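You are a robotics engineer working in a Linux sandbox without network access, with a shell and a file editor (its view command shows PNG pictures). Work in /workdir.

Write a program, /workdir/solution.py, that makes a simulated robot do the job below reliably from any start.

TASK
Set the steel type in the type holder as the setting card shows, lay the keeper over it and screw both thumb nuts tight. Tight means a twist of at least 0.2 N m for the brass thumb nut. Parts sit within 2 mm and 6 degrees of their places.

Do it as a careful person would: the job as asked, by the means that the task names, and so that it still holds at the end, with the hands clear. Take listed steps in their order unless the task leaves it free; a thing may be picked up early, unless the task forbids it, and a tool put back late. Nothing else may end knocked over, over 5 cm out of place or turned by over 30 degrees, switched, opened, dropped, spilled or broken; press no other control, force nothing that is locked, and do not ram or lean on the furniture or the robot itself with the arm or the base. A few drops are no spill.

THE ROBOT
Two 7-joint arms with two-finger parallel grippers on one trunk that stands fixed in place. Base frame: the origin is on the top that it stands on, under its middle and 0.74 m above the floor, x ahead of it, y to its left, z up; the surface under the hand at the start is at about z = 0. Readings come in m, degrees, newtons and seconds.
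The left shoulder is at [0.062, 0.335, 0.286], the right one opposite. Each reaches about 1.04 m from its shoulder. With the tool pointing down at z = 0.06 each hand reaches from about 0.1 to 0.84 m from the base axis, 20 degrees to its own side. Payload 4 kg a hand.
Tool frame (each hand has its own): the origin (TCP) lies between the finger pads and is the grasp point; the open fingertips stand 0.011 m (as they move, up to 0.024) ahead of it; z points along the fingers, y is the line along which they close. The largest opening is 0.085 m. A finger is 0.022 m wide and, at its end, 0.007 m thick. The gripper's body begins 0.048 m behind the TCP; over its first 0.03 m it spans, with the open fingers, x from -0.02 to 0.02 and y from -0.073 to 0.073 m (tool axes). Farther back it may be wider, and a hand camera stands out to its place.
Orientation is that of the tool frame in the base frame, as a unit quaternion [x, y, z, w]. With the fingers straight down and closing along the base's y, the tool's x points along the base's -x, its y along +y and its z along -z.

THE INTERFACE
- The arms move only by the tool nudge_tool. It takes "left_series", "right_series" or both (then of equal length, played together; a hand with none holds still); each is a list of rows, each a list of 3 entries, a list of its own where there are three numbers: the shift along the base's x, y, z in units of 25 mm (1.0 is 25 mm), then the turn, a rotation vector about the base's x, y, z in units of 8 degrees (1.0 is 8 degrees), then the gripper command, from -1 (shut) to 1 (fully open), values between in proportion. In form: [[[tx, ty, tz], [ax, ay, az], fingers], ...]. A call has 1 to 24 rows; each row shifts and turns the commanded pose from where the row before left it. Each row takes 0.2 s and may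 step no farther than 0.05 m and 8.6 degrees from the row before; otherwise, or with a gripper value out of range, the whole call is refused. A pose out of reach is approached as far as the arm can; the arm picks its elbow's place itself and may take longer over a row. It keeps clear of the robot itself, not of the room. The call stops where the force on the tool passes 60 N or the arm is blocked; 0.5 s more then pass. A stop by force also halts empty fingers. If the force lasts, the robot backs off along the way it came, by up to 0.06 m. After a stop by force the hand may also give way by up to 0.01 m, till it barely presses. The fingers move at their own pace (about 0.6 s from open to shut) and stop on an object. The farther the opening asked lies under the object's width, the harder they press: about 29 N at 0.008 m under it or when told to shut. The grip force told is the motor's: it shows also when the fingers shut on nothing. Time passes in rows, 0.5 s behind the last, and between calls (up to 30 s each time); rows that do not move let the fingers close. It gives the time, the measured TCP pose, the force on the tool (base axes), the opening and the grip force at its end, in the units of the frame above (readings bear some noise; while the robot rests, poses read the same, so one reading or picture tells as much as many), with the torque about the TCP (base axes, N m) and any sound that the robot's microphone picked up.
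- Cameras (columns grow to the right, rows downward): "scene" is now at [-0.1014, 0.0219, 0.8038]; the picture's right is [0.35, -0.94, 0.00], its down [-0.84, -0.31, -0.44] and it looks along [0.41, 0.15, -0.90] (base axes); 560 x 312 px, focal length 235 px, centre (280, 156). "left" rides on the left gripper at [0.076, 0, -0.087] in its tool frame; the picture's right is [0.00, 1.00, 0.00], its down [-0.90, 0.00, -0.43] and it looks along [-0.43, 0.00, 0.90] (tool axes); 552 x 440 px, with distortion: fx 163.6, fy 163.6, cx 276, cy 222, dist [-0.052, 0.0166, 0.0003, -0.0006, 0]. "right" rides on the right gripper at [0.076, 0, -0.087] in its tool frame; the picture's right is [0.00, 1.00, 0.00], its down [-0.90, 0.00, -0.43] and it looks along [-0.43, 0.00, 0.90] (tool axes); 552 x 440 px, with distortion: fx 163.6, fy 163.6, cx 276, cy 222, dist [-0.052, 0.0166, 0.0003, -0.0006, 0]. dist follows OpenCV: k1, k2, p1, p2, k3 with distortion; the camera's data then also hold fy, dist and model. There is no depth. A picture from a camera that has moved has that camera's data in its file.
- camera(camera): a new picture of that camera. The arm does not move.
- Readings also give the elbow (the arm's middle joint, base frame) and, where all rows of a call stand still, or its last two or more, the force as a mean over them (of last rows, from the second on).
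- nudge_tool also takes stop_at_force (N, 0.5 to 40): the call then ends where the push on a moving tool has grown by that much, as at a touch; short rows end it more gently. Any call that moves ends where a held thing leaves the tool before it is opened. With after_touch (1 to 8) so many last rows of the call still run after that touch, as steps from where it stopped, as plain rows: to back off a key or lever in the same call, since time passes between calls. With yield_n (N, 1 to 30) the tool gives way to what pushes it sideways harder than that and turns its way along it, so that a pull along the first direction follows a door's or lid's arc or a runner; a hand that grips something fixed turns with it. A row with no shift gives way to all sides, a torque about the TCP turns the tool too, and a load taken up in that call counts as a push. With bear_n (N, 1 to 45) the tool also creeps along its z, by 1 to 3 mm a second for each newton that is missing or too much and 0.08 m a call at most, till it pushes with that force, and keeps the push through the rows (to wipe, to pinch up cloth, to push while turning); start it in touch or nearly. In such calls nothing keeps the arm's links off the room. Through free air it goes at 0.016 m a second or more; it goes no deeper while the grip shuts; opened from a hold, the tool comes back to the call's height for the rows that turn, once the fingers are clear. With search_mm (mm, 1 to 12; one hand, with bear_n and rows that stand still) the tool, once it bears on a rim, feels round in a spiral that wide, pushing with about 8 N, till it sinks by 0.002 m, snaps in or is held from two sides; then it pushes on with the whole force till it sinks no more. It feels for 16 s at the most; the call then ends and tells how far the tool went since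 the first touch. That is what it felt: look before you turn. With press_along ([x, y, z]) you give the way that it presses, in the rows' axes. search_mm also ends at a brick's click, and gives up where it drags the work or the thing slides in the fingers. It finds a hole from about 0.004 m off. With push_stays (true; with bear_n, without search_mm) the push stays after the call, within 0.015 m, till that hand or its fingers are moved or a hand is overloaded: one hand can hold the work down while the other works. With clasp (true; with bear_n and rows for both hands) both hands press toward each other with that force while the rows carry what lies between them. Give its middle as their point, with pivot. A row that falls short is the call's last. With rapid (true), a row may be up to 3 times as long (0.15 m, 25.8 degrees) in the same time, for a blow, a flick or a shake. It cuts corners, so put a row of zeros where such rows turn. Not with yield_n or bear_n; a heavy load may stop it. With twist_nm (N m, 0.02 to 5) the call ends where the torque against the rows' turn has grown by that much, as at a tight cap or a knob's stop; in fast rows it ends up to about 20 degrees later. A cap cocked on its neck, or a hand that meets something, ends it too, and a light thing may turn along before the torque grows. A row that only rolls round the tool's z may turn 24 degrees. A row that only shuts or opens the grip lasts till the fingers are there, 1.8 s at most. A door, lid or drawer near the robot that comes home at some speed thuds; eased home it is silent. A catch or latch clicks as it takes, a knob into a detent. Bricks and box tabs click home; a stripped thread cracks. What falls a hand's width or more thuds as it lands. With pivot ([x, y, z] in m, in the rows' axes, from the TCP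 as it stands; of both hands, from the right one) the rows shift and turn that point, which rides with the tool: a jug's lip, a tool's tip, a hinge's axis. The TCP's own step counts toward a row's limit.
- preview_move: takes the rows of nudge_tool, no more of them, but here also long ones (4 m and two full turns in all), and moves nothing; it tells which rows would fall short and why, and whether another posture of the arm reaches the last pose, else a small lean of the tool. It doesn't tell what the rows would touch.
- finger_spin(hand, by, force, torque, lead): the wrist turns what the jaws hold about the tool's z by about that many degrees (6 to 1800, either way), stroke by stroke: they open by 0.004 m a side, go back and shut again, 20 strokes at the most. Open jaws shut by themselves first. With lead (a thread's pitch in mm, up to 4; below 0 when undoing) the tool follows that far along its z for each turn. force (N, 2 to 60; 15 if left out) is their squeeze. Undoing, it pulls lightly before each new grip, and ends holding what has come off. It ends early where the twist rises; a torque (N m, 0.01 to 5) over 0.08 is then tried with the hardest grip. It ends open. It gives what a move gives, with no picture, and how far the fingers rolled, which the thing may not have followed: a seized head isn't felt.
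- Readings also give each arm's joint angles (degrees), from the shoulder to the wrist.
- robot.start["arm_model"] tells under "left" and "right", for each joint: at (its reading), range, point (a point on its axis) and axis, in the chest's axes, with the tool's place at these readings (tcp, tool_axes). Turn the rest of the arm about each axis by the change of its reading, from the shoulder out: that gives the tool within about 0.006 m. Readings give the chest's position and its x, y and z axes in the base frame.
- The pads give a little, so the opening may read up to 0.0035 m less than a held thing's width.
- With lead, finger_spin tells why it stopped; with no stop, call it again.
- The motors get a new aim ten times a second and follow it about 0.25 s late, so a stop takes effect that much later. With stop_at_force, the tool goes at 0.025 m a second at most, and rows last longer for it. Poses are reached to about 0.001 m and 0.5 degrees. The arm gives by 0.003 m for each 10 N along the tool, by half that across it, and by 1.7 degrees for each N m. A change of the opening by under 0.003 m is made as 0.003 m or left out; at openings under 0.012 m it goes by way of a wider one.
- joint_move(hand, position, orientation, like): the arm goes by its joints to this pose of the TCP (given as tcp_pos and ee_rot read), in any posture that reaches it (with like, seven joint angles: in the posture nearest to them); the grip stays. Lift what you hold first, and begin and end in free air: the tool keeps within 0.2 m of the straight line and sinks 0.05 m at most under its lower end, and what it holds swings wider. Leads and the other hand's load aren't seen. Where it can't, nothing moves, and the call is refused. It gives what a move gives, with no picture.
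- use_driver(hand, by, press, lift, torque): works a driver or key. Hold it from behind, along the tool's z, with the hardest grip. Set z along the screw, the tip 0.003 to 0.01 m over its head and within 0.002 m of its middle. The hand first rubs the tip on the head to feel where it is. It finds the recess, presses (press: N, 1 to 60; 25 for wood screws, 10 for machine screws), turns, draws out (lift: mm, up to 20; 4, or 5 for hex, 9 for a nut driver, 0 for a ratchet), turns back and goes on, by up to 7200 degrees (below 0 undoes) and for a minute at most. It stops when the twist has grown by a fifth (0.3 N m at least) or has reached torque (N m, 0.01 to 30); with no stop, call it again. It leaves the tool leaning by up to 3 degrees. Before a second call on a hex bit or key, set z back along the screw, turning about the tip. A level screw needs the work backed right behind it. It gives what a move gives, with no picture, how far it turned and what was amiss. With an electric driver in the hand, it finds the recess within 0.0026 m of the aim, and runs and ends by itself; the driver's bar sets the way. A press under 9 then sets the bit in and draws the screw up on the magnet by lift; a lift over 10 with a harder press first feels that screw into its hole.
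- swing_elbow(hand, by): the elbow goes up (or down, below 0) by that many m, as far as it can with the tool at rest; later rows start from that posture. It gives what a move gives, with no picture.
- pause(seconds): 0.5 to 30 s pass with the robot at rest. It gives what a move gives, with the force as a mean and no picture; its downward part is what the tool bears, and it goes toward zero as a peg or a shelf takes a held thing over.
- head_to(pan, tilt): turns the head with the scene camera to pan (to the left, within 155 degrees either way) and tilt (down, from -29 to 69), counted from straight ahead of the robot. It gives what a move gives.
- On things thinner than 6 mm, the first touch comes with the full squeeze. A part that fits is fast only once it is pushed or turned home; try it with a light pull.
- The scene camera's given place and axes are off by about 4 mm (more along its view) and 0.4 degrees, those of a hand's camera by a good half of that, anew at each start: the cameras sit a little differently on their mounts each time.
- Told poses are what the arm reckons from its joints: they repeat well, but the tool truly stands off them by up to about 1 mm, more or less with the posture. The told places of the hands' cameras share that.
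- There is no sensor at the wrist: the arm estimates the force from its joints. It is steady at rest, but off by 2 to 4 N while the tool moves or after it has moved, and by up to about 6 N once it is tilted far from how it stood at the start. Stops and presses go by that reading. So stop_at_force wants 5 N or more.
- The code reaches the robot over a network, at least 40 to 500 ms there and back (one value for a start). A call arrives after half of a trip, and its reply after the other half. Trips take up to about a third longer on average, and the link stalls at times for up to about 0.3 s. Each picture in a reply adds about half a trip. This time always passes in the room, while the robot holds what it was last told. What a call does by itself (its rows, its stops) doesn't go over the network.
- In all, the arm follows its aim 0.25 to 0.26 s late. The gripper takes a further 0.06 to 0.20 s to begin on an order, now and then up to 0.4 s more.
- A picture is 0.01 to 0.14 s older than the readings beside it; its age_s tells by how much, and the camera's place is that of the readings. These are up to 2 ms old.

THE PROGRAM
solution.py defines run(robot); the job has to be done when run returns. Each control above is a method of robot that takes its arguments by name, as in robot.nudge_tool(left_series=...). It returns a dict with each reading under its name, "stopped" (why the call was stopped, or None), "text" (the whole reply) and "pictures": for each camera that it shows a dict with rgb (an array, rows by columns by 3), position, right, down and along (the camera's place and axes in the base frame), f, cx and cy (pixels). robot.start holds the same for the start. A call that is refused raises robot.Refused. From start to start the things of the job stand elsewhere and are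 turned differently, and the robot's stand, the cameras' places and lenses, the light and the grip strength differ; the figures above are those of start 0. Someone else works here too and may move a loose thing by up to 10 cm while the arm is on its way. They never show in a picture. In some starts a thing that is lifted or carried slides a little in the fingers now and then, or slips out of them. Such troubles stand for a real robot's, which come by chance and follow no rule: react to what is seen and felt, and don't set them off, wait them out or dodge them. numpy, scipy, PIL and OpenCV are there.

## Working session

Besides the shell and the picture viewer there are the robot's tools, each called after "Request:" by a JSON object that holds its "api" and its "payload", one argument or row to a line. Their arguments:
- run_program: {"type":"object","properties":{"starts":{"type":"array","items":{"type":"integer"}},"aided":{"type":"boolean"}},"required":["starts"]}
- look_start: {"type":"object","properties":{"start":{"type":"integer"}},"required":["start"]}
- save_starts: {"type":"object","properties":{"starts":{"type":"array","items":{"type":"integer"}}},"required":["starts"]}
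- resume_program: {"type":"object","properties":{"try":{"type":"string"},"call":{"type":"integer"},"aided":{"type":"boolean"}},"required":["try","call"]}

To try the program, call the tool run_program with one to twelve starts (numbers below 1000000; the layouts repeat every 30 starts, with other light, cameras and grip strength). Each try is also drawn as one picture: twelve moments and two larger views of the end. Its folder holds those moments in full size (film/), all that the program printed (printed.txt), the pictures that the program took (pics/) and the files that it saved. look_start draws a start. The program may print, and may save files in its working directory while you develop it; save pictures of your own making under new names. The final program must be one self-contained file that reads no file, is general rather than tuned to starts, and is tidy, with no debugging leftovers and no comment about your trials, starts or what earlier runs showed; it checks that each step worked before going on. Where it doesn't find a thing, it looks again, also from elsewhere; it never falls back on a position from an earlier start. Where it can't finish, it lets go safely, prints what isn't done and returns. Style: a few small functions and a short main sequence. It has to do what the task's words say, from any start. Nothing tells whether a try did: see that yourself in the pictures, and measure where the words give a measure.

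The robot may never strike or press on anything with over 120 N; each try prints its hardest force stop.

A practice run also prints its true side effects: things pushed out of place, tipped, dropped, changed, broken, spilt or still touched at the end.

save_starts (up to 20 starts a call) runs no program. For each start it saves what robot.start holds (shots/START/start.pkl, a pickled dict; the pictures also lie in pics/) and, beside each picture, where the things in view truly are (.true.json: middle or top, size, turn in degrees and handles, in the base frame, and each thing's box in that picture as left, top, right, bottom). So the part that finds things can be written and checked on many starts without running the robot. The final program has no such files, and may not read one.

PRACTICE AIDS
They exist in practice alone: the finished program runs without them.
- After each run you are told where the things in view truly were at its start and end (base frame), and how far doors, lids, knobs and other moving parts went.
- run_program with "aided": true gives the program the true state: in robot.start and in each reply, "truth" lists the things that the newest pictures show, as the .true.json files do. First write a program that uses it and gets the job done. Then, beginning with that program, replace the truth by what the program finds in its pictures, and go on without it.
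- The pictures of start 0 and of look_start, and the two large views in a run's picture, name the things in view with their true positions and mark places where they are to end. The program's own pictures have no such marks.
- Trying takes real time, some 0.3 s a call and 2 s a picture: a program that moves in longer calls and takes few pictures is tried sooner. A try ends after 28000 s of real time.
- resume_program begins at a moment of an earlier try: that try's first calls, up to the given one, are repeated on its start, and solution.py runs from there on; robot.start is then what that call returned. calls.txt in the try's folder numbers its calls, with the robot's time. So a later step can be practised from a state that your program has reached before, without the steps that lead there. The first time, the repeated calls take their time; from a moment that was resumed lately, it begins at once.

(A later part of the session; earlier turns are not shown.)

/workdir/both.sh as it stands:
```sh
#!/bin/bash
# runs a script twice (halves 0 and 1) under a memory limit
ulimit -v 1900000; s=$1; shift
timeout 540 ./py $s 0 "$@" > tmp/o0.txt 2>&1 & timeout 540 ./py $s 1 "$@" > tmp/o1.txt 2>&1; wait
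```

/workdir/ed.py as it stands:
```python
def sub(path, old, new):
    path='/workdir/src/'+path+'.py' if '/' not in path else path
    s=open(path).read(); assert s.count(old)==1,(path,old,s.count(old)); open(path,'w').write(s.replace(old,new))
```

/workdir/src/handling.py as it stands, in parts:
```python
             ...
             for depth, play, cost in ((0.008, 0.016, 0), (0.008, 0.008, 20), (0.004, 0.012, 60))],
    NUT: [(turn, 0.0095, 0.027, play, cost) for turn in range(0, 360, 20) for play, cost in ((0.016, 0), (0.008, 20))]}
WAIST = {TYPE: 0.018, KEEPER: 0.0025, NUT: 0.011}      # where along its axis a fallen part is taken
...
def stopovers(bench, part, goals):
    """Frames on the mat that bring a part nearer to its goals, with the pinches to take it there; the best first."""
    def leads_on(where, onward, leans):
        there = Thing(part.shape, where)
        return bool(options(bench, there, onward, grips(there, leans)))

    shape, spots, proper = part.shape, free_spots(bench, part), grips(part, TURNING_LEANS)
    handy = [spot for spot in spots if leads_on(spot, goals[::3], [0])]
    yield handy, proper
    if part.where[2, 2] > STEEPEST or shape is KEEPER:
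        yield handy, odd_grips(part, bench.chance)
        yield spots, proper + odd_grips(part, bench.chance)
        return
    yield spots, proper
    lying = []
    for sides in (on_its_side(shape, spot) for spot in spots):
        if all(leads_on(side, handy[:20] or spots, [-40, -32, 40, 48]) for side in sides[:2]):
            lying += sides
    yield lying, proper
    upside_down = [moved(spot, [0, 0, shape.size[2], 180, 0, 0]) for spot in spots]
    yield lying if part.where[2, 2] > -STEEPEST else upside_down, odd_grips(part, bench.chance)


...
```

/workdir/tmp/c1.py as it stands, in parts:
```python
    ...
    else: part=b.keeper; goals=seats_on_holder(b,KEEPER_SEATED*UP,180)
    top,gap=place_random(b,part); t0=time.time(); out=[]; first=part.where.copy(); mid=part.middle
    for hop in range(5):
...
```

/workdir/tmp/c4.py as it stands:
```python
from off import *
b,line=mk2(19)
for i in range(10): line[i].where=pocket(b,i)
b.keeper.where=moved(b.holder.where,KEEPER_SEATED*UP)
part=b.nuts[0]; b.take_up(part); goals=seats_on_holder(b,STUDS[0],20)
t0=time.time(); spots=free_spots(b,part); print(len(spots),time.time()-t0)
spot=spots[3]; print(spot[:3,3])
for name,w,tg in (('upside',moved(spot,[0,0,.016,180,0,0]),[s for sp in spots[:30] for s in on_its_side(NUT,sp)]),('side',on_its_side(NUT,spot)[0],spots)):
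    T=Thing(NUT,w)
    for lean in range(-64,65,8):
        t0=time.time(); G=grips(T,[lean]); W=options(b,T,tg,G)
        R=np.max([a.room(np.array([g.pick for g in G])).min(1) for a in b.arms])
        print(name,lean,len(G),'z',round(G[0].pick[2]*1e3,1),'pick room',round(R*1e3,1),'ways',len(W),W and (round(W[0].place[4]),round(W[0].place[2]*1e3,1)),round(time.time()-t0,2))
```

```bash
cd /workdir && sed -i 's/NUT: \[(turn, 0.0095, 0.027, play, cost) for turn in range(0, 360, 20)/NUT: [(turn, 0.0095, 0.027, play, cost) for turn in range(0, 360, 18)/' src/handling.py && grep -n "range(0, 360, 18)" src/handling.py && ./py tmp/c4.py | grep upside; time ./both.sh tmp/c1.py nut 8; cat tmp/o0.txt tmp/o1.txt
```

```text
14:    NUT: [(turn, 0.0095, 0.027, play, cost) for turn in range(0, 360, 18) for play, cost in ((0.016, 0), (0.008, 20))]}
upside -64 40 z 20.5 pick room -38.4 ways 0 [] 0.12
upside -56 40 z 22.4 pick room -19.4 ways 0 [] 0.12
upside -48 40 z 23.8 pick room -0.8 ways 0 [] 0.12
upside -40 40 z 24.8 pick room 17.2 ways 52 (50, 24.1) 0.12
upside -32 40 z 25.4 pick room 24.3 ways 40 (58, 21.9) 0.12
upside -24 40 z 25.5 pick room 34.4 ways 30 (66, 19.8) 0.12
upside -16 40 z 25.1 pick room 41.1 ways 0 [] 0.02
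upside -8 40 z 24.2 pick room 41.7 ways 0 [] 0.02
upside 0 40 z 22.9 pick room 37.0 ways 0 [] 0.02
upside 8 40 z 24.2 pick room 34.6 ways 0 [] 0.02
upside 16 40 z 25.1 pick room 35.8 ways 0 [] 0.02
upside 24 40 z 25.5 pick room 34.4 ways 0 [] 0.11
upside 32 40 z 25.4 pick room 22.6 ways 0 [] 0.12
upside 40 40 z 24.8 pick room 19.1 ways 0 [] 0.12
upside 48 40 z 23.8 pick room 16.4 ways 32 (-42, 26.2) 0.12
upside 56 40 z 22.4 pick room 10.2 ways 56 (-34, 28.0) 0.12
upside 64 40 z 20.5 pick room 1.3 ways 38 (-26, 29.7) 0.12
0 0 lay 16 at [200 -95  23] up -1 gap 15 2:l93/w27+16/-40>50 0:l65/w27+16/-40>50 DONE 43s
0 1 lay 19 at [146 -22   8] up -1 gap 0 2:l81/w27+16/-32>58 0:l55/w27+16/48>-42 DONE 34s
0 2 lay 17 at [ 220 -205   23] up -1 gap 35 2:l90/w27+16/48>-42 0:r55/w27+16/48>-42 DONE 45s
0 3 lay 17 at [213 -15   8] up -1 gap 9 3:r2/w27+14/-0>-0 2:l73/w27+16/48>-42 0:l58/w27+16/-40>50 DONE 80s
0 4 lay 28 at [125 -19   8] up -1 gap 0 2:l81/w27+16/-32>58 0:l66/w27+16/-32>58 DONE 42s
0 5 lay 9 at [ 140 -164   23] up 1 gap 18 DONE 0s
0 6 lay 11 at [315 103   8] up 1 gap 1 DONE 0s
0 7 lay 25 at [ 225 -131   23] up -1 gap 26 2:r80/w27+16/-48>42 0:l55/w27+16/-40>50 DONE 32s
1 0 lay 19 at [303 -25   8] up -1 gap 18 2:r63/w27+16/-40>50 0:l55/w27+16/-40>50 DONE 33s
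1 1 lay 8 at [376 231   8] up 1 gap 0 DONE 0s
1 2 lay 10 at [287 156   8] up -1 gap 0 3:r25/w27+12/2>2 3:r10/w27+12/-3>-3 3:r11/w27+13/5>5 3:r7/w27+12/-1>-1 3:r8/w27+13/-4>-4 205s
1 3 lay 18 at [256 -85  23] up -1 gap 23 2:l80/w27+16/-48>42 0:l67/w27+16/-32>58 DONE 31s
1 4 lay 18 at [261 540   8] up -1 gap 0 2:l56/w27+16/-40>50 0:l67/w27+16/-32>58 DONE 30s
1 5 lay 13 at [284 -37   8] up -1 gap 2 2:l79/w27+16/-40>50 0:r60/w27+16/-40>50 DONE 39s
1 6 lay 19 at [350 443   8] up -1 gap 16 2:l57/w27+16/-40>50 0:l60/w27+16/-40>50 DONE 26s
1 7 lay 5 at [182  25   8] up 1 gap 22 DONE 0s
real	6m4.070s
user	10m33.078s
sys	0m2.067s
```

```bash
cd /workdir && sed -i 's/leads_on(side, handy\[:20\] or spots, \[-40, -32, 40, 48\])/leads_on(side, spots[::4], [-40, -32, 48])/' src/handling.py && sed -i 's/^    top,gap=place_random(b,part); t0/    top,gap=place_random(b,part)\n    if ONLY and k not in ONLY: continue\n    t0/' tmp/c1.py && time ./both.sh tmp/c1.py nut 8 2,3; cat tmp/o0.txt tmp/o1.txt
```

```text
0 2 lay 17 at [ 220 -205   23] up -1 gap 35 2:l90/w27+16/48>-42 0:r78/w27+16/-32>58 DONE 40s
0 3 lay 17 at [213 -15   8] up -1 gap 9 3:r2/w27+14/-0>-0 2:l73/w27+16/48>-42 0:l71/w27+16/-32>58 DONE 77s
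1 2 lay 10 at [287 156   8] up -1 gap 0 3:r25/w27+12/2>2 3:r10/w27+12/-3>-3 3:r11/w27+13/5>5 3:r7/w27+12/-1>-1 3:r8/w27+13/-4>-4 184s
1 3 lay 18 at [256 -85  23] up -1 gap 23 2:l80/w27+16/-48>42 0:l67/w27+16/-32>58 DONE 29s
real	3m33.233s
user	5m28.121s
sys	0m1.430s
```

```bash
cd /workdir && cat > tmp/e1.py <<'EOF'
from ed import sub
sub('handling', "    for way in sorted(clear, key=lambda way: way.cost)[:120]:", "    for way in sorted(clear, key=lambda way: way.cost + bench.chance.random())[:120]:")
EOF
./py tmp/e1.py; time ./both.sh tmp/c1.py nut 8 2; cat tmp/o0.txt tmp/o1.txt
```

```text
0 2 lay 17 at [ 220 -205   23] up -1 gap 35 2:r77/w27+16/-48>42 0:l63/w27+16/-48>42 DONE 41s
1 2 lay 10 at [287 156   8] up -1 gap 0 3:r20/w27+12/-3>-3 3:r8/w27+13/-4>-4 3:r4/w27+14/-2>-2 2:r66/w27+16/-40>50 0:l56/w27+16/-40>50 152s
real	2m32.542s
user	3m11.948s
sys	0m1.361s
```

```bash
cd /workdir && ./build.sh devlog.py drops.py
```

```text
1834 solution.py
```

Request:
{"api": "run_program", "payload": {
  "starts": [0,1,2,4,6,7,8,10],
  "aided": true
}}

```text
start 0: the program ran to its end; ended at 745 s after 494 calls; force stops 0; side effects: none; picture: runs/034_start0/film.png
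truly, at the start (base frame, m): figure seven type middle [0.204, 0.548, 0.025], turned -74.0 degrees; dash type middle [0.221, 0.487, 0.025], turned -74.0 degrees; letter k type middle [0.23, 0.456, 0.025], turned -74.0 degrees; figure two type middle [0.266, 0.55, 0.025], turned -74.0 degrees; letter p type middle [0.284, 0.488, 0.025], turned -74.0 degrees; figure three type middle [0.185, -0.018, 0.025], turned -110.0 degrees; figure five type middle [0.174, -0.048, 0.025], turned -110.0 degrees; letter l type middle [0.163, -0.078, 0.025], turned -110.0 degrees; figure seven type middle [0.247, -0.023, 0.025], turned -110.0 degrees; figure four type middle [0.225, -0.083, 0.025], turned -110.0 degrees; type keeper middle [0.347, 0.233, 0.02], turned -76.0 degrees; brass thumb nut middle [0.304, 0.391, 0.008], turned -78.0 degrees; brass thumb nut middle [0.345, 0.034, 0.008], turned -97.0 degrees; setting card middle [0.552, 0.366, 0.133], turned -80.0 degrees; figure one type middle [0.275, 0.519, 0.025], turned -74.0 degrees; type holder leaflet middle [0.578, -0.09, 0.133], turned -89.0 degrees
truly, at the end (base frame, m): figure seven type middle [0.246, 0.283, 0.027], turned -90.0 degrees; dash type middle [0.221, 0.487, 0.025], turned -74.0 degrees; letter k type middle [0.246, 0.298, 0.027], turned -90.0 degrees; figure two type middle [0.266, 0.55, 0.025], turned -74.0 degrees; letter p type middle [0.283, 0.488, 0.025], turned -74.0 degrees; figure three type middle [0.246, 0.266, 0.027], turned -92.0 degrees; figure five type middle [0.246, 0.25, 0.027], turned -90.0 degrees; figure seven type middle [0.247, -0.023, 0.025], turned -110.0 degrees; figure four type middle [0.225, -0.083, 0.025], turned -110.0 degrees; type keeper middle [0.347, 0.233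, 0.02], turned -76.0 degrees; brass thumb nut middle [0.304, 0.391, 0.008], turned -78.0 degrees; brass thumb nut middle [0.345, 0.034, 0.008], turned -97.0 degrees; type holder middle [0.246, 0.226, 0.027], turned -90.0 degrees; letter r type middle [0.196, 0.012, 0.025], turned -110.0 degrees; keeper rest middle [0.347, 0.233, 0.009], turned -76.0 degrees; type block middle [0.208, -0.043, 0.008], turned -110.0 degrees
Stopped: the right arm does not get through. Not done: setting the type, laying the keeper, screwing the thumb nuts tight.
The hand could not be withdrawn: the right arm does not get through.

start 1: the program ran to its end; ended at 2834 s after 1378 calls; force stops 0; side effects: none; picture: runs/034_start1/film.png
truly, at the start (base frame, m): figure seven type middle [0.218, 0.098, 0.025], turned -91.0 degrees; dash type middle [0.217, 0.034, 0.025], turned -91.0 degrees; letter k type middle [0.216, 0.002, 0.025], turned -91.0 degrees; figure two type middle [0.278, 0.081, 0.025], turned -91.0 degrees; letter p type middle [0.277, 0.017, 0.025], turned -91.0 degrees; figure three type middle [0.211, -0.366, 0.025], turned -102.0 degrees; figure five type middle [0.205, -0.397, 0.025], turned -102.0 degrees; letter l type middle [0.199, -0.429, 0.025], turned -102.0 degrees; figure seven type middle [0.273, -0.362, 0.025], turned -102.0 degrees; figure four type middle [0.261, -0.425, 0.025], turned -102.0 degrees; type keeper middle [0.375, -0.177, 0.02], turned -112.0 degrees; brass thumb nut middle [0.374, 0.056, 0.008], turned -82.0 degrees; brass thumb nut middle [0.338, -0.343, 0.008], turned -100.0 degrees; setting card middle [0.567, -0.058, 0.133], turned -94.0 degrees; type holder leaflet middle [0.536, -0.543, 0.133],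 turned -78.0 degrees; letter f type middle [0.267, -0.394, 0.025], turned -102.0 degrees
truly, at the end (base frame, m): figure seven type middle [0.239, -0.111, 0.027], turned -88.0 degrees; dash type middle [0.241, -0.175, 0.027], turned -88.0 degrees; letter k type middle [0.239, -0.095, 0.027], turned -88.0 degrees; figure two type middle [0.24, -0.159, 0.027], turned -89.0 degrees; letter p type middle [0.243, -0.239, 0.027], turned -88.0 degrees; figure three type middle [0.24, -0.128, 0.027], turned -89.0 degrees; figure five type middle [0.24, -0.143, 0.027], turned -88.0 degrees; letter l type middle [0.242, -0.223, 0.027], turned -88.0 degrees; figure seven type middle [0.241, -0.191, 0.027], turned -88.0 degrees; figure four type middle [0.242, -0.207, 0.027], turned -88.0 degrees; type keeper middle [0.241, -0.167, 0.039], turned -88.0 degrees; brass thumb nut middle [0.244, -0.274, 0.049], turned -137.0 degrees; brass thumb nut middle [0.238, -0.062, 0.051], turned 86.0 degrees

start 2: the program ran to its end; ended at 1806 s after 946 calls; force stops 0; side effects: none; picture: runs/034_start2/film.png
truly, at the start (base frame, m): figure seven type middle [0.215, 0.46, 0.025], turned -113.0 degrees; dash type middle [0.19, 0.401, 0.025], turned -113.0 degrees; letter k type middle [0.178, 0.371, 0.025], turned -113.0 degrees; figure two type middle [0.264, 0.422, 0.025], turned -113.0 degrees; letter p type middle [0.239, 0.363, 0.025], turned -113.0 degrees; figure three type middle [0.198, -0.088, 0.025], turned -104.0 degrees; figure five type middle [0.19, -0.119, 0.025], turned -104.0 degrees; letter l type middle [0.182, -0.15, 0.025], turned -104.0 degrees; figure seven type middle [0.26, -0.087, 0.025], turned -104.0 degrees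; figure four type middle [0.244, -0.149, 0.025], turned -104.0 degrees; type keeper middle [0.341, 0.125, 0.02], turned -95.0 degrees; brass thumb nut middle [0.361, 0.332, 0.008], turned -70.0 degrees; brass thumb nut middle [0.359, -0.089, 0.008], turned -86.0 degrees; setting card middle [0.523, 0.308, 0.133], turned -90.0 degrees; keeper rest middle [0.341, 0.125, 0.009], turned -95.0 degrees; figure one type middle [0.251, 0.392, 0.025], turned -113.0 degrees
truly, at the end (base frame, m): figure seven type middle [0.245, 0.186, 0.027], turned -90.0 degrees; dash type middle [0.245, 0.122, 0.027], turned -91.0 degrees; letter k type middle [0.245, 0.202, 0.027], turned -90.0 degrees; figure two type middle [0.244, 0.138, 0.027], turned -90.0 degrees; letter p type middle [0.244, 0.058, 0.027], turned -90.0 degrees; figure three type middle [0.245, 0.17, 0.027], turned -91.0 degrees; figure five type middle [0.245, 0.154, 0.027], turned -90.0 degrees; letter l type middle [0.244, 0.074, 0.027], turned -90.0 degrees; figure seven type middle [0.244, 0.106, 0.027], turned -90.0 degrees; figure four type middle [0.244, 0.09, 0.027], turned -90.0 degrees; type keeper middle [0.245, 0.13, 0.039], turned -91.0 degrees; brass thumb nut middle [0.244, 0.024, 0.049], turned -74.0 degrees; brass thumb nut middle [0.245, 0.236, 0.049], turned -51.0 degrees; outer plate middle [0.212, -0.807, 0.02], turned -90.0 degrees; push-on clip middle [0.267, -0.807, 0.019], turned -90.0 degrees; outer plate middle [0.322, -0.807, 0.02], turned -90.0 degrees

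start 4: the program ran to its end; ended at 1547 s after 860 calls; force stops 0; side effects: none; picture: runs/034_start4/film.png
truly, at the start (base frame, m): figure seven type middle [0.194, 0.456, 0.025], turned -69.0 degrees; dash type middle [0.217, 0.396, 0.025], turned -69.0 degrees; letter k type middle [0.229, 0.366, 0.025], turned -69.0 degrees; figure two type middle [0.256, 0.463, 0.025], turned -69.0 degrees; letter p type middle [0.279, 0.403, 0.025], turned -69.0 degrees; figure three type middle [0.149, -0.084, 0.025], turned -105.0 degrees; figure five type middle [0.141, -0.115, 0.025], turned -105.0 degrees; letter l type middle [0.133, -0.146, 0.025], turned -105.0 degrees; figure seven type middle [0.212, -0.084, 0.025], turned -105.0 degrees; figure four type middle [0.195, -0.146, 0.025], turned -105.0 degrees; type keeper middle [0.386, 0.159, 0.02], turned -87.0 degrees; brass thumb nut middle [0.305, 0.305, 0.008], turned -67.0 degrees; brass thumb nut middle [0.379, -0.081, 0.008], turned -97.0 degrees; keeper rest middle [0.386, 0.159, 0.009], turned -87.0 degrees; type holder middle [0.245, 0.13, 0.027], turned -90.0 degrees; letter f type middle [0.203, -0.115, 0.025], turned -105.0 degrees
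truly, at the end (base frame, m): figure seven type middle [0.245, 0.106, 0.027], turned -90.0 degrees; dash type middle [0.245, 0.122, 0.027], turned -90.0 degrees; figure two type middle [0.245, 0.138, 0.027], turned -90.0 degrees; letter p type middle [0.245, 0.058, 0.027], turned -90.0 degrees; figure three type middle [0.245, 0.17, 0.027], turned -90.0 degrees; figure five type middle [0.245, 0.154, 0.027], turned -89.0 degrees; letter l type middle [0.245, 0.074, 0.027], turned -90.0 degrees; figure four type middle [0.245, 0.09, 0.027], turned -90.0 degrees; type keeper middle [0.245, 0.13, 0.039], turned -90.0 degrees; brass thumb nut middle [0.245, 0.024, 0.049], turned 94.0 degrees; brass thumb nut middle [0.245, 0.236, 0.049], turned 42.0 degrees; outer plate middle [0.212, -0.807, 0.02], turned -90.0 degrees; push-on clip middle [0.267, -0.807, 0.019], turned -90.0 degrees; outer plate middle [0.322, -0.807, 0.02], turned -90.0 degrees; inner plate middle [0.212, -0.913, 0.02], turned -90.0 degrees; plate board middle [0.295, -0.86, 0.011], turned -90.0 degrees

start 6: the program ran to its end; ended at 2668 s after 1258 calls; force stops 0; side effects: none; picture: runs/034_start6/film.png
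truly, at the start (base frame, m): figure seven type middle [0.185, 0.428, 0.025], turned -113.0 degrees; dash type middle [0.16, 0.369, 0.025], turned -113.0 degrees; letter k type middle [0.147, 0.34, 0.025], turned -113.0 degrees; figure two type middle [0.234, 0.39, 0.025], turned -113.0 degrees; letter p type middle [0.209, 0.331, 0.025], turned -113.0 degrees; figure three type middle [0.077, -0.108, 0.025], turned -86.0 degrees; figure five type middle [0.08, -0.14, 0.025], turned -86.0 degrees; letter l type middle [0.082, -0.172, 0.025], turned -86.0 degrees; figure seven type middle [0.136, -0.088, 0.025], turned -86.0 degrees; figure four type middle [0.141, -0.152, 0.025], turned -86.0 degrees; type keeper middle [0.324, 0.15, 0.02], turned -111.0 degrees; brass thumb nut middle [0.321, 0.334, 0.008], turned -88.0 degrees; brass thumb nut middle [0.372, -0.009, 0.008], turned -58.0 degrees; keeper rest middle [0.324, 0.15, 0.009], turned -111.0 degrees; setting card middle [0.518, 0.302, 0.133], turned -93.0 degrees; type holder middle [0.195, 0.13, 0.027], turned -90.0 degrees
truly, at the end (base frame, m): figure seven type middle [0.194, 0.109, 0.027], turned -91.0 degrees; dash type middle [0.194, 0.125, 0.027], turned -91.0 degrees; letter k type middle [0.195, 0.205, 0.027], turned -90.0 degrees; figure two type middle [0.195, 0.14, 0.027], turned -90.0 degrees; letter p type middle [0.194, 0.061, 0.027], turned -90.0 degrees; figure three type middle [0.195, 0.173, 0.027], turned -90.0 degrees; figure five type middle [0.195, 0.157, 0.027], turned -91.0 degrees; letter l type middle [0.194, 0.077, 0.027], turned -90.0 degrees; figure seven type middle [0.195, 0.189, 0.027], turned -90.0 degrees; figure four type middle [0.194, 0.093, 0.027], turned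 -90.0 degrees; type keeper middle [0.194, 0.133, 0.039], turned -90.0 degrees; brass thumb nut middle [0.194, 0.027, 0.049], turned -150.0 degrees; brass thumb nut middle [0.195, 0.239, 0.049], turned -43.0 degrees; outer plate middle [0.162, -0.807, 0.02], turned -90.0 degrees; push-on clip middle [0.217, -0.807, 0.019], turned -90.0 degrees; outer plate middle [0.272, -0.807, 0.02], turned -90.0 degrees

start 7: the program ran to its end; ended at 2653 s after 1525 calls; force stops 0; side effects: none; picture: runs/034_start7/film.png
truly, at the start (base frame, m): dash type middle [0.196, 0.402, 0.025], turned -87.0 degrees; letter k type middle [0.198, 0.37, 0.025], turned -87.0 degrees; figure two type middle [0.254, 0.452, 0.025], turned -87.0 degrees; letter p type middle [0.257, 0.388, 0.025], turned -87.0 degrees; figure three type middle [0.18, -0.123, 0.025], turned -73.0 degrees; figure five type middle [0.189, -0.153, 0.025], turned -73.0 degrees; letter l type middle [0.199, -0.184, 0.025], turned -73.0 degrees; figure seven type middle [0.232, -0.089, 0.025], turned -73.0 degrees; figure four type middle [0.251, -0.15, 0.025], turned -73.0 degrees; type keeper middle [0.359, 0.116, 0.02], turned -80.0 degrees; brass thumb nut middle [0.303, 0.291, 0.008], turned -78.0 degrees; brass thumb nut middle [0.322, -0.093, 0.008], turned -57.0 degrees; type holder leaflet middle [0.514, -0.093, 0.133], turned -90.0 degrees; setting card middle [0.526, 0.346, 0.133], turned -89.0 degrees; letter f type middle [0.242, -0.12, 0.025], turned -73.0 degrees; keeper rest middle [0.359, 0.116, 0.009], turned -80.0 degrees
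truly, at the end (base frame, m): type keeper middle [0.245, 0.13, 0.039], turned -90.0 degrees; brass thumb nut middle [0.244, 0.235, 0.049], turned -26.0 degrees; brass thumb nut middle [0.351, 0.54, 0.014], turned -45.0 degrees; outer plate middle [0.212, -0.807, 0.02], turned -90.0 degrees; push-on clip middle [0.267, -0.807, 0.019], turned -90.0 degrees; outer plate middle [0.322, -0.807, 0.02], turned -90.0 degrees; inner plate middle [0.212, -0.913, 0.02], turned -90.0 degrees; plate board middle [0.295, -0.86, 0.011], turned -90.0 degrees; inner plate middle [0.267, -0.913, 0.02], turned -90.0 degrees; push-on clip middle [0.377, -0.807, 0.019], turned -90.0 degrees; inner plate middle [0.322, -0.913, 0.02], turned -90.0 degrees; letter e type middle [0.195, 0.433, 0.025], turned -87.0 degrees; figure one type middle [0.255, 0.42, 0.025], turned -87.0 degrees; type block middle [0.225, 0.419, 0.008], turned -87.0 degrees
Stopped: the type block is not to be found. Not done: screwing the thumb nuts tight.

start 8: the program ran to its end; ended at 1554 s after 971 calls; force stops 0; side effects: none; picture: runs/034_start8/film.png
truly, at the start (base frame, m): figure seven type middle [0.219, 0.48, 0.025], turned -124.0 degrees; dash type middle [0.183, 0.427, 0.025], turned -124.0 degrees; letter k type middle [0.165, 0.4, 0.025], turned -124.0 degrees; figure two type middle [0.26, 0.433, 0.025], turned -124.0 degrees; letter p type middle [0.224, 0.38, 0.025], turned -124.0 degrees; figure three type middle [0.124, -0.095, 0.025], turned -85.0 degrees; figure five type middle [0.127, -0.127, 0.025], turned -85.0 degrees; letter l type middle [0.13, -0.159, 0.025], turned -85.0 degrees; figure seven type middle [0.182, -0.074, 0.025], turned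 -85.0 degrees; figure four type middle [0.188, -0.138, 0.025], turned -85.0 degrees; type keeper middle [0.344, 0.131, 0.02], turned -88.0 degrees; brass thumb nut middle [0.35, 0.332, 0.008], turned -123.0 degrees; brass thumb nut middle [0.394, -0.032, 0.008], turned -97.0 degrees; setting card middle [0.511, 0.346, 0.133], turned -95.0 degrees; figure one type middle [0.242, 0.406, 0.025], turned -124.0 degrees; keeper rest middle [0.344, 0.131, 0.009], turned -88.0 degrees
truly, at the end (base frame, m): figure seven type middle [0.243, 0.105, 0.027], turned -91.0 degrees; dash type middle [0.243, 0.121, 0.027], turned -91.0 degrees; letter k type middle [0.245, 0.201, 0.027], turned -90.0 degrees; figure two type middle [0.244, 0.137, 0.027], turned -89.0 degrees; letter p type middle [0.243, 0.057, 0.027], turned -91.0 degrees; figure three type middle [0.244, 0.169, 0.027], turned -90.0 degrees; figure five type middle [0.244, 0.153, 0.027], turned -91.0 degrees; letter l type middle [0.243, 0.073, 0.027], turned -91.0 degrees; figure seven type middle [0.244, 0.185, 0.027], turned -90.0 degrees; figure four type middle [0.243, 0.089, 0.027], turned -89.0 degrees; type keeper middle [0.293, 0.137, 0.003], turned -89.0 degrees; brass thumb nut middle [0.35, 0.332, 0.008], turned -123.0 degrees; brass thumb nut middle [0.394, -0.032, 0.008], turned -97.0 degrees; outer plate middle [0.212, -0.807, 0.02], turned -90.0 degrees; push-on clip middle [0.267, -0.807, 0.019], turned -90.0 degrees; outer plate middle [0.322, -0.807, 0.02], turned -90.0 degrees
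Stopped: no hand can take the keeper to its place. Not done: laying the keeper, screwing the thumb nuts tight.

start 10: the program ran to its end; ended at 2026 s after 1170 calls; force stops 0; side effects: none; picture: runs/034_start10/film.png
truly, at the start (base frame, m): figure seven type middle [0.198, 0.467, 0.025], turned -80.0 degrees; dash type middle [0.209, 0.404, 0.025], turned -80.0 degrees; letter k type middle [0.214, 0.372, 0.025], turned -80.0 degrees; figure two type middle [0.26, 0.462, 0.025], turned -80.0 degrees; letter p type middle [0.271, 0.399, 0.025], turned -80.0 degrees; figure three type middle [0.214, -0.113, 0.025], turned -109.0 degrees; figure five type middle [0.204, -0.143, 0.025], turned -109.0 degrees; letter l type middle [0.193, -0.173, 0.025], turned -109.0 degrees; figure seven type middle [0.276, -0.117, 0.025], turned -109.0 degrees; figure four type middle [0.255, -0.178, 0.025], turned -109.0 degrees; type keeper middle [0.338, 0.142, 0.02], turned -99.0 degrees; brass thumb nut middle [0.363, 0.311, 0.008], turned -78.0 degrees; brass thumb nut middle [0.422, -0.002, 0.008], turned -95.0 degrees; setting card middle [0.516, 0.36, 0.133], turned -93.0 degrees; type holder leaflet middle [0.582, -0.105, 0.133], turned -84.0 degrees; letter r type middle [0.225, -0.083, 0.025], turned -109.0 degrees
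truly, at the end (base frame, m): figure seven type middle [0.245, 0.104, 0.027], turned -90.0 degrees; dash type middle [0.245, 0.12, 0.027], turned -90.0 degrees; letter k type middle [0.244, 0.2, 0.027], turned -90.0 degrees; figure two type middle [0.245, 0.136, 0.027], turned -90.0 degrees; letter p type middle [0.245, 0.056, 0.027], turned -90.0 degrees; figure three type middle [0.244, 0.169, 0.027], turned -89.0 degrees; figure five type middle [0.244, 0.152, 0.027], turned -90.0 degrees; letter l type middle [0.245, 0.073, 0.027], turned -90.0 degrees; figure seven type middle [0.244, 0.185, 0.027], turned -90.0 degrees; figure four type middle [0.245, 0.089, 0.027], turned -90.0 degrees; type keeper middle [0.245, 0.128, 0.039], turned -90.0 degrees; brass thumb nut middle [0.245, 0.022, 0.049], turned -96.0 degrees; brass thumb nut middle [0.244, 0.234, 0.05], turned 105.0 degrees; outer plate middle [0.212, -0.807, 0.02], turned -90.0 degrees; push-on clip middle [0.267, -0.807, 0.019], turned -90.0 degrees; outer plate middle [0.322, -0.807, 0.02], turned -90.0 degrees
```

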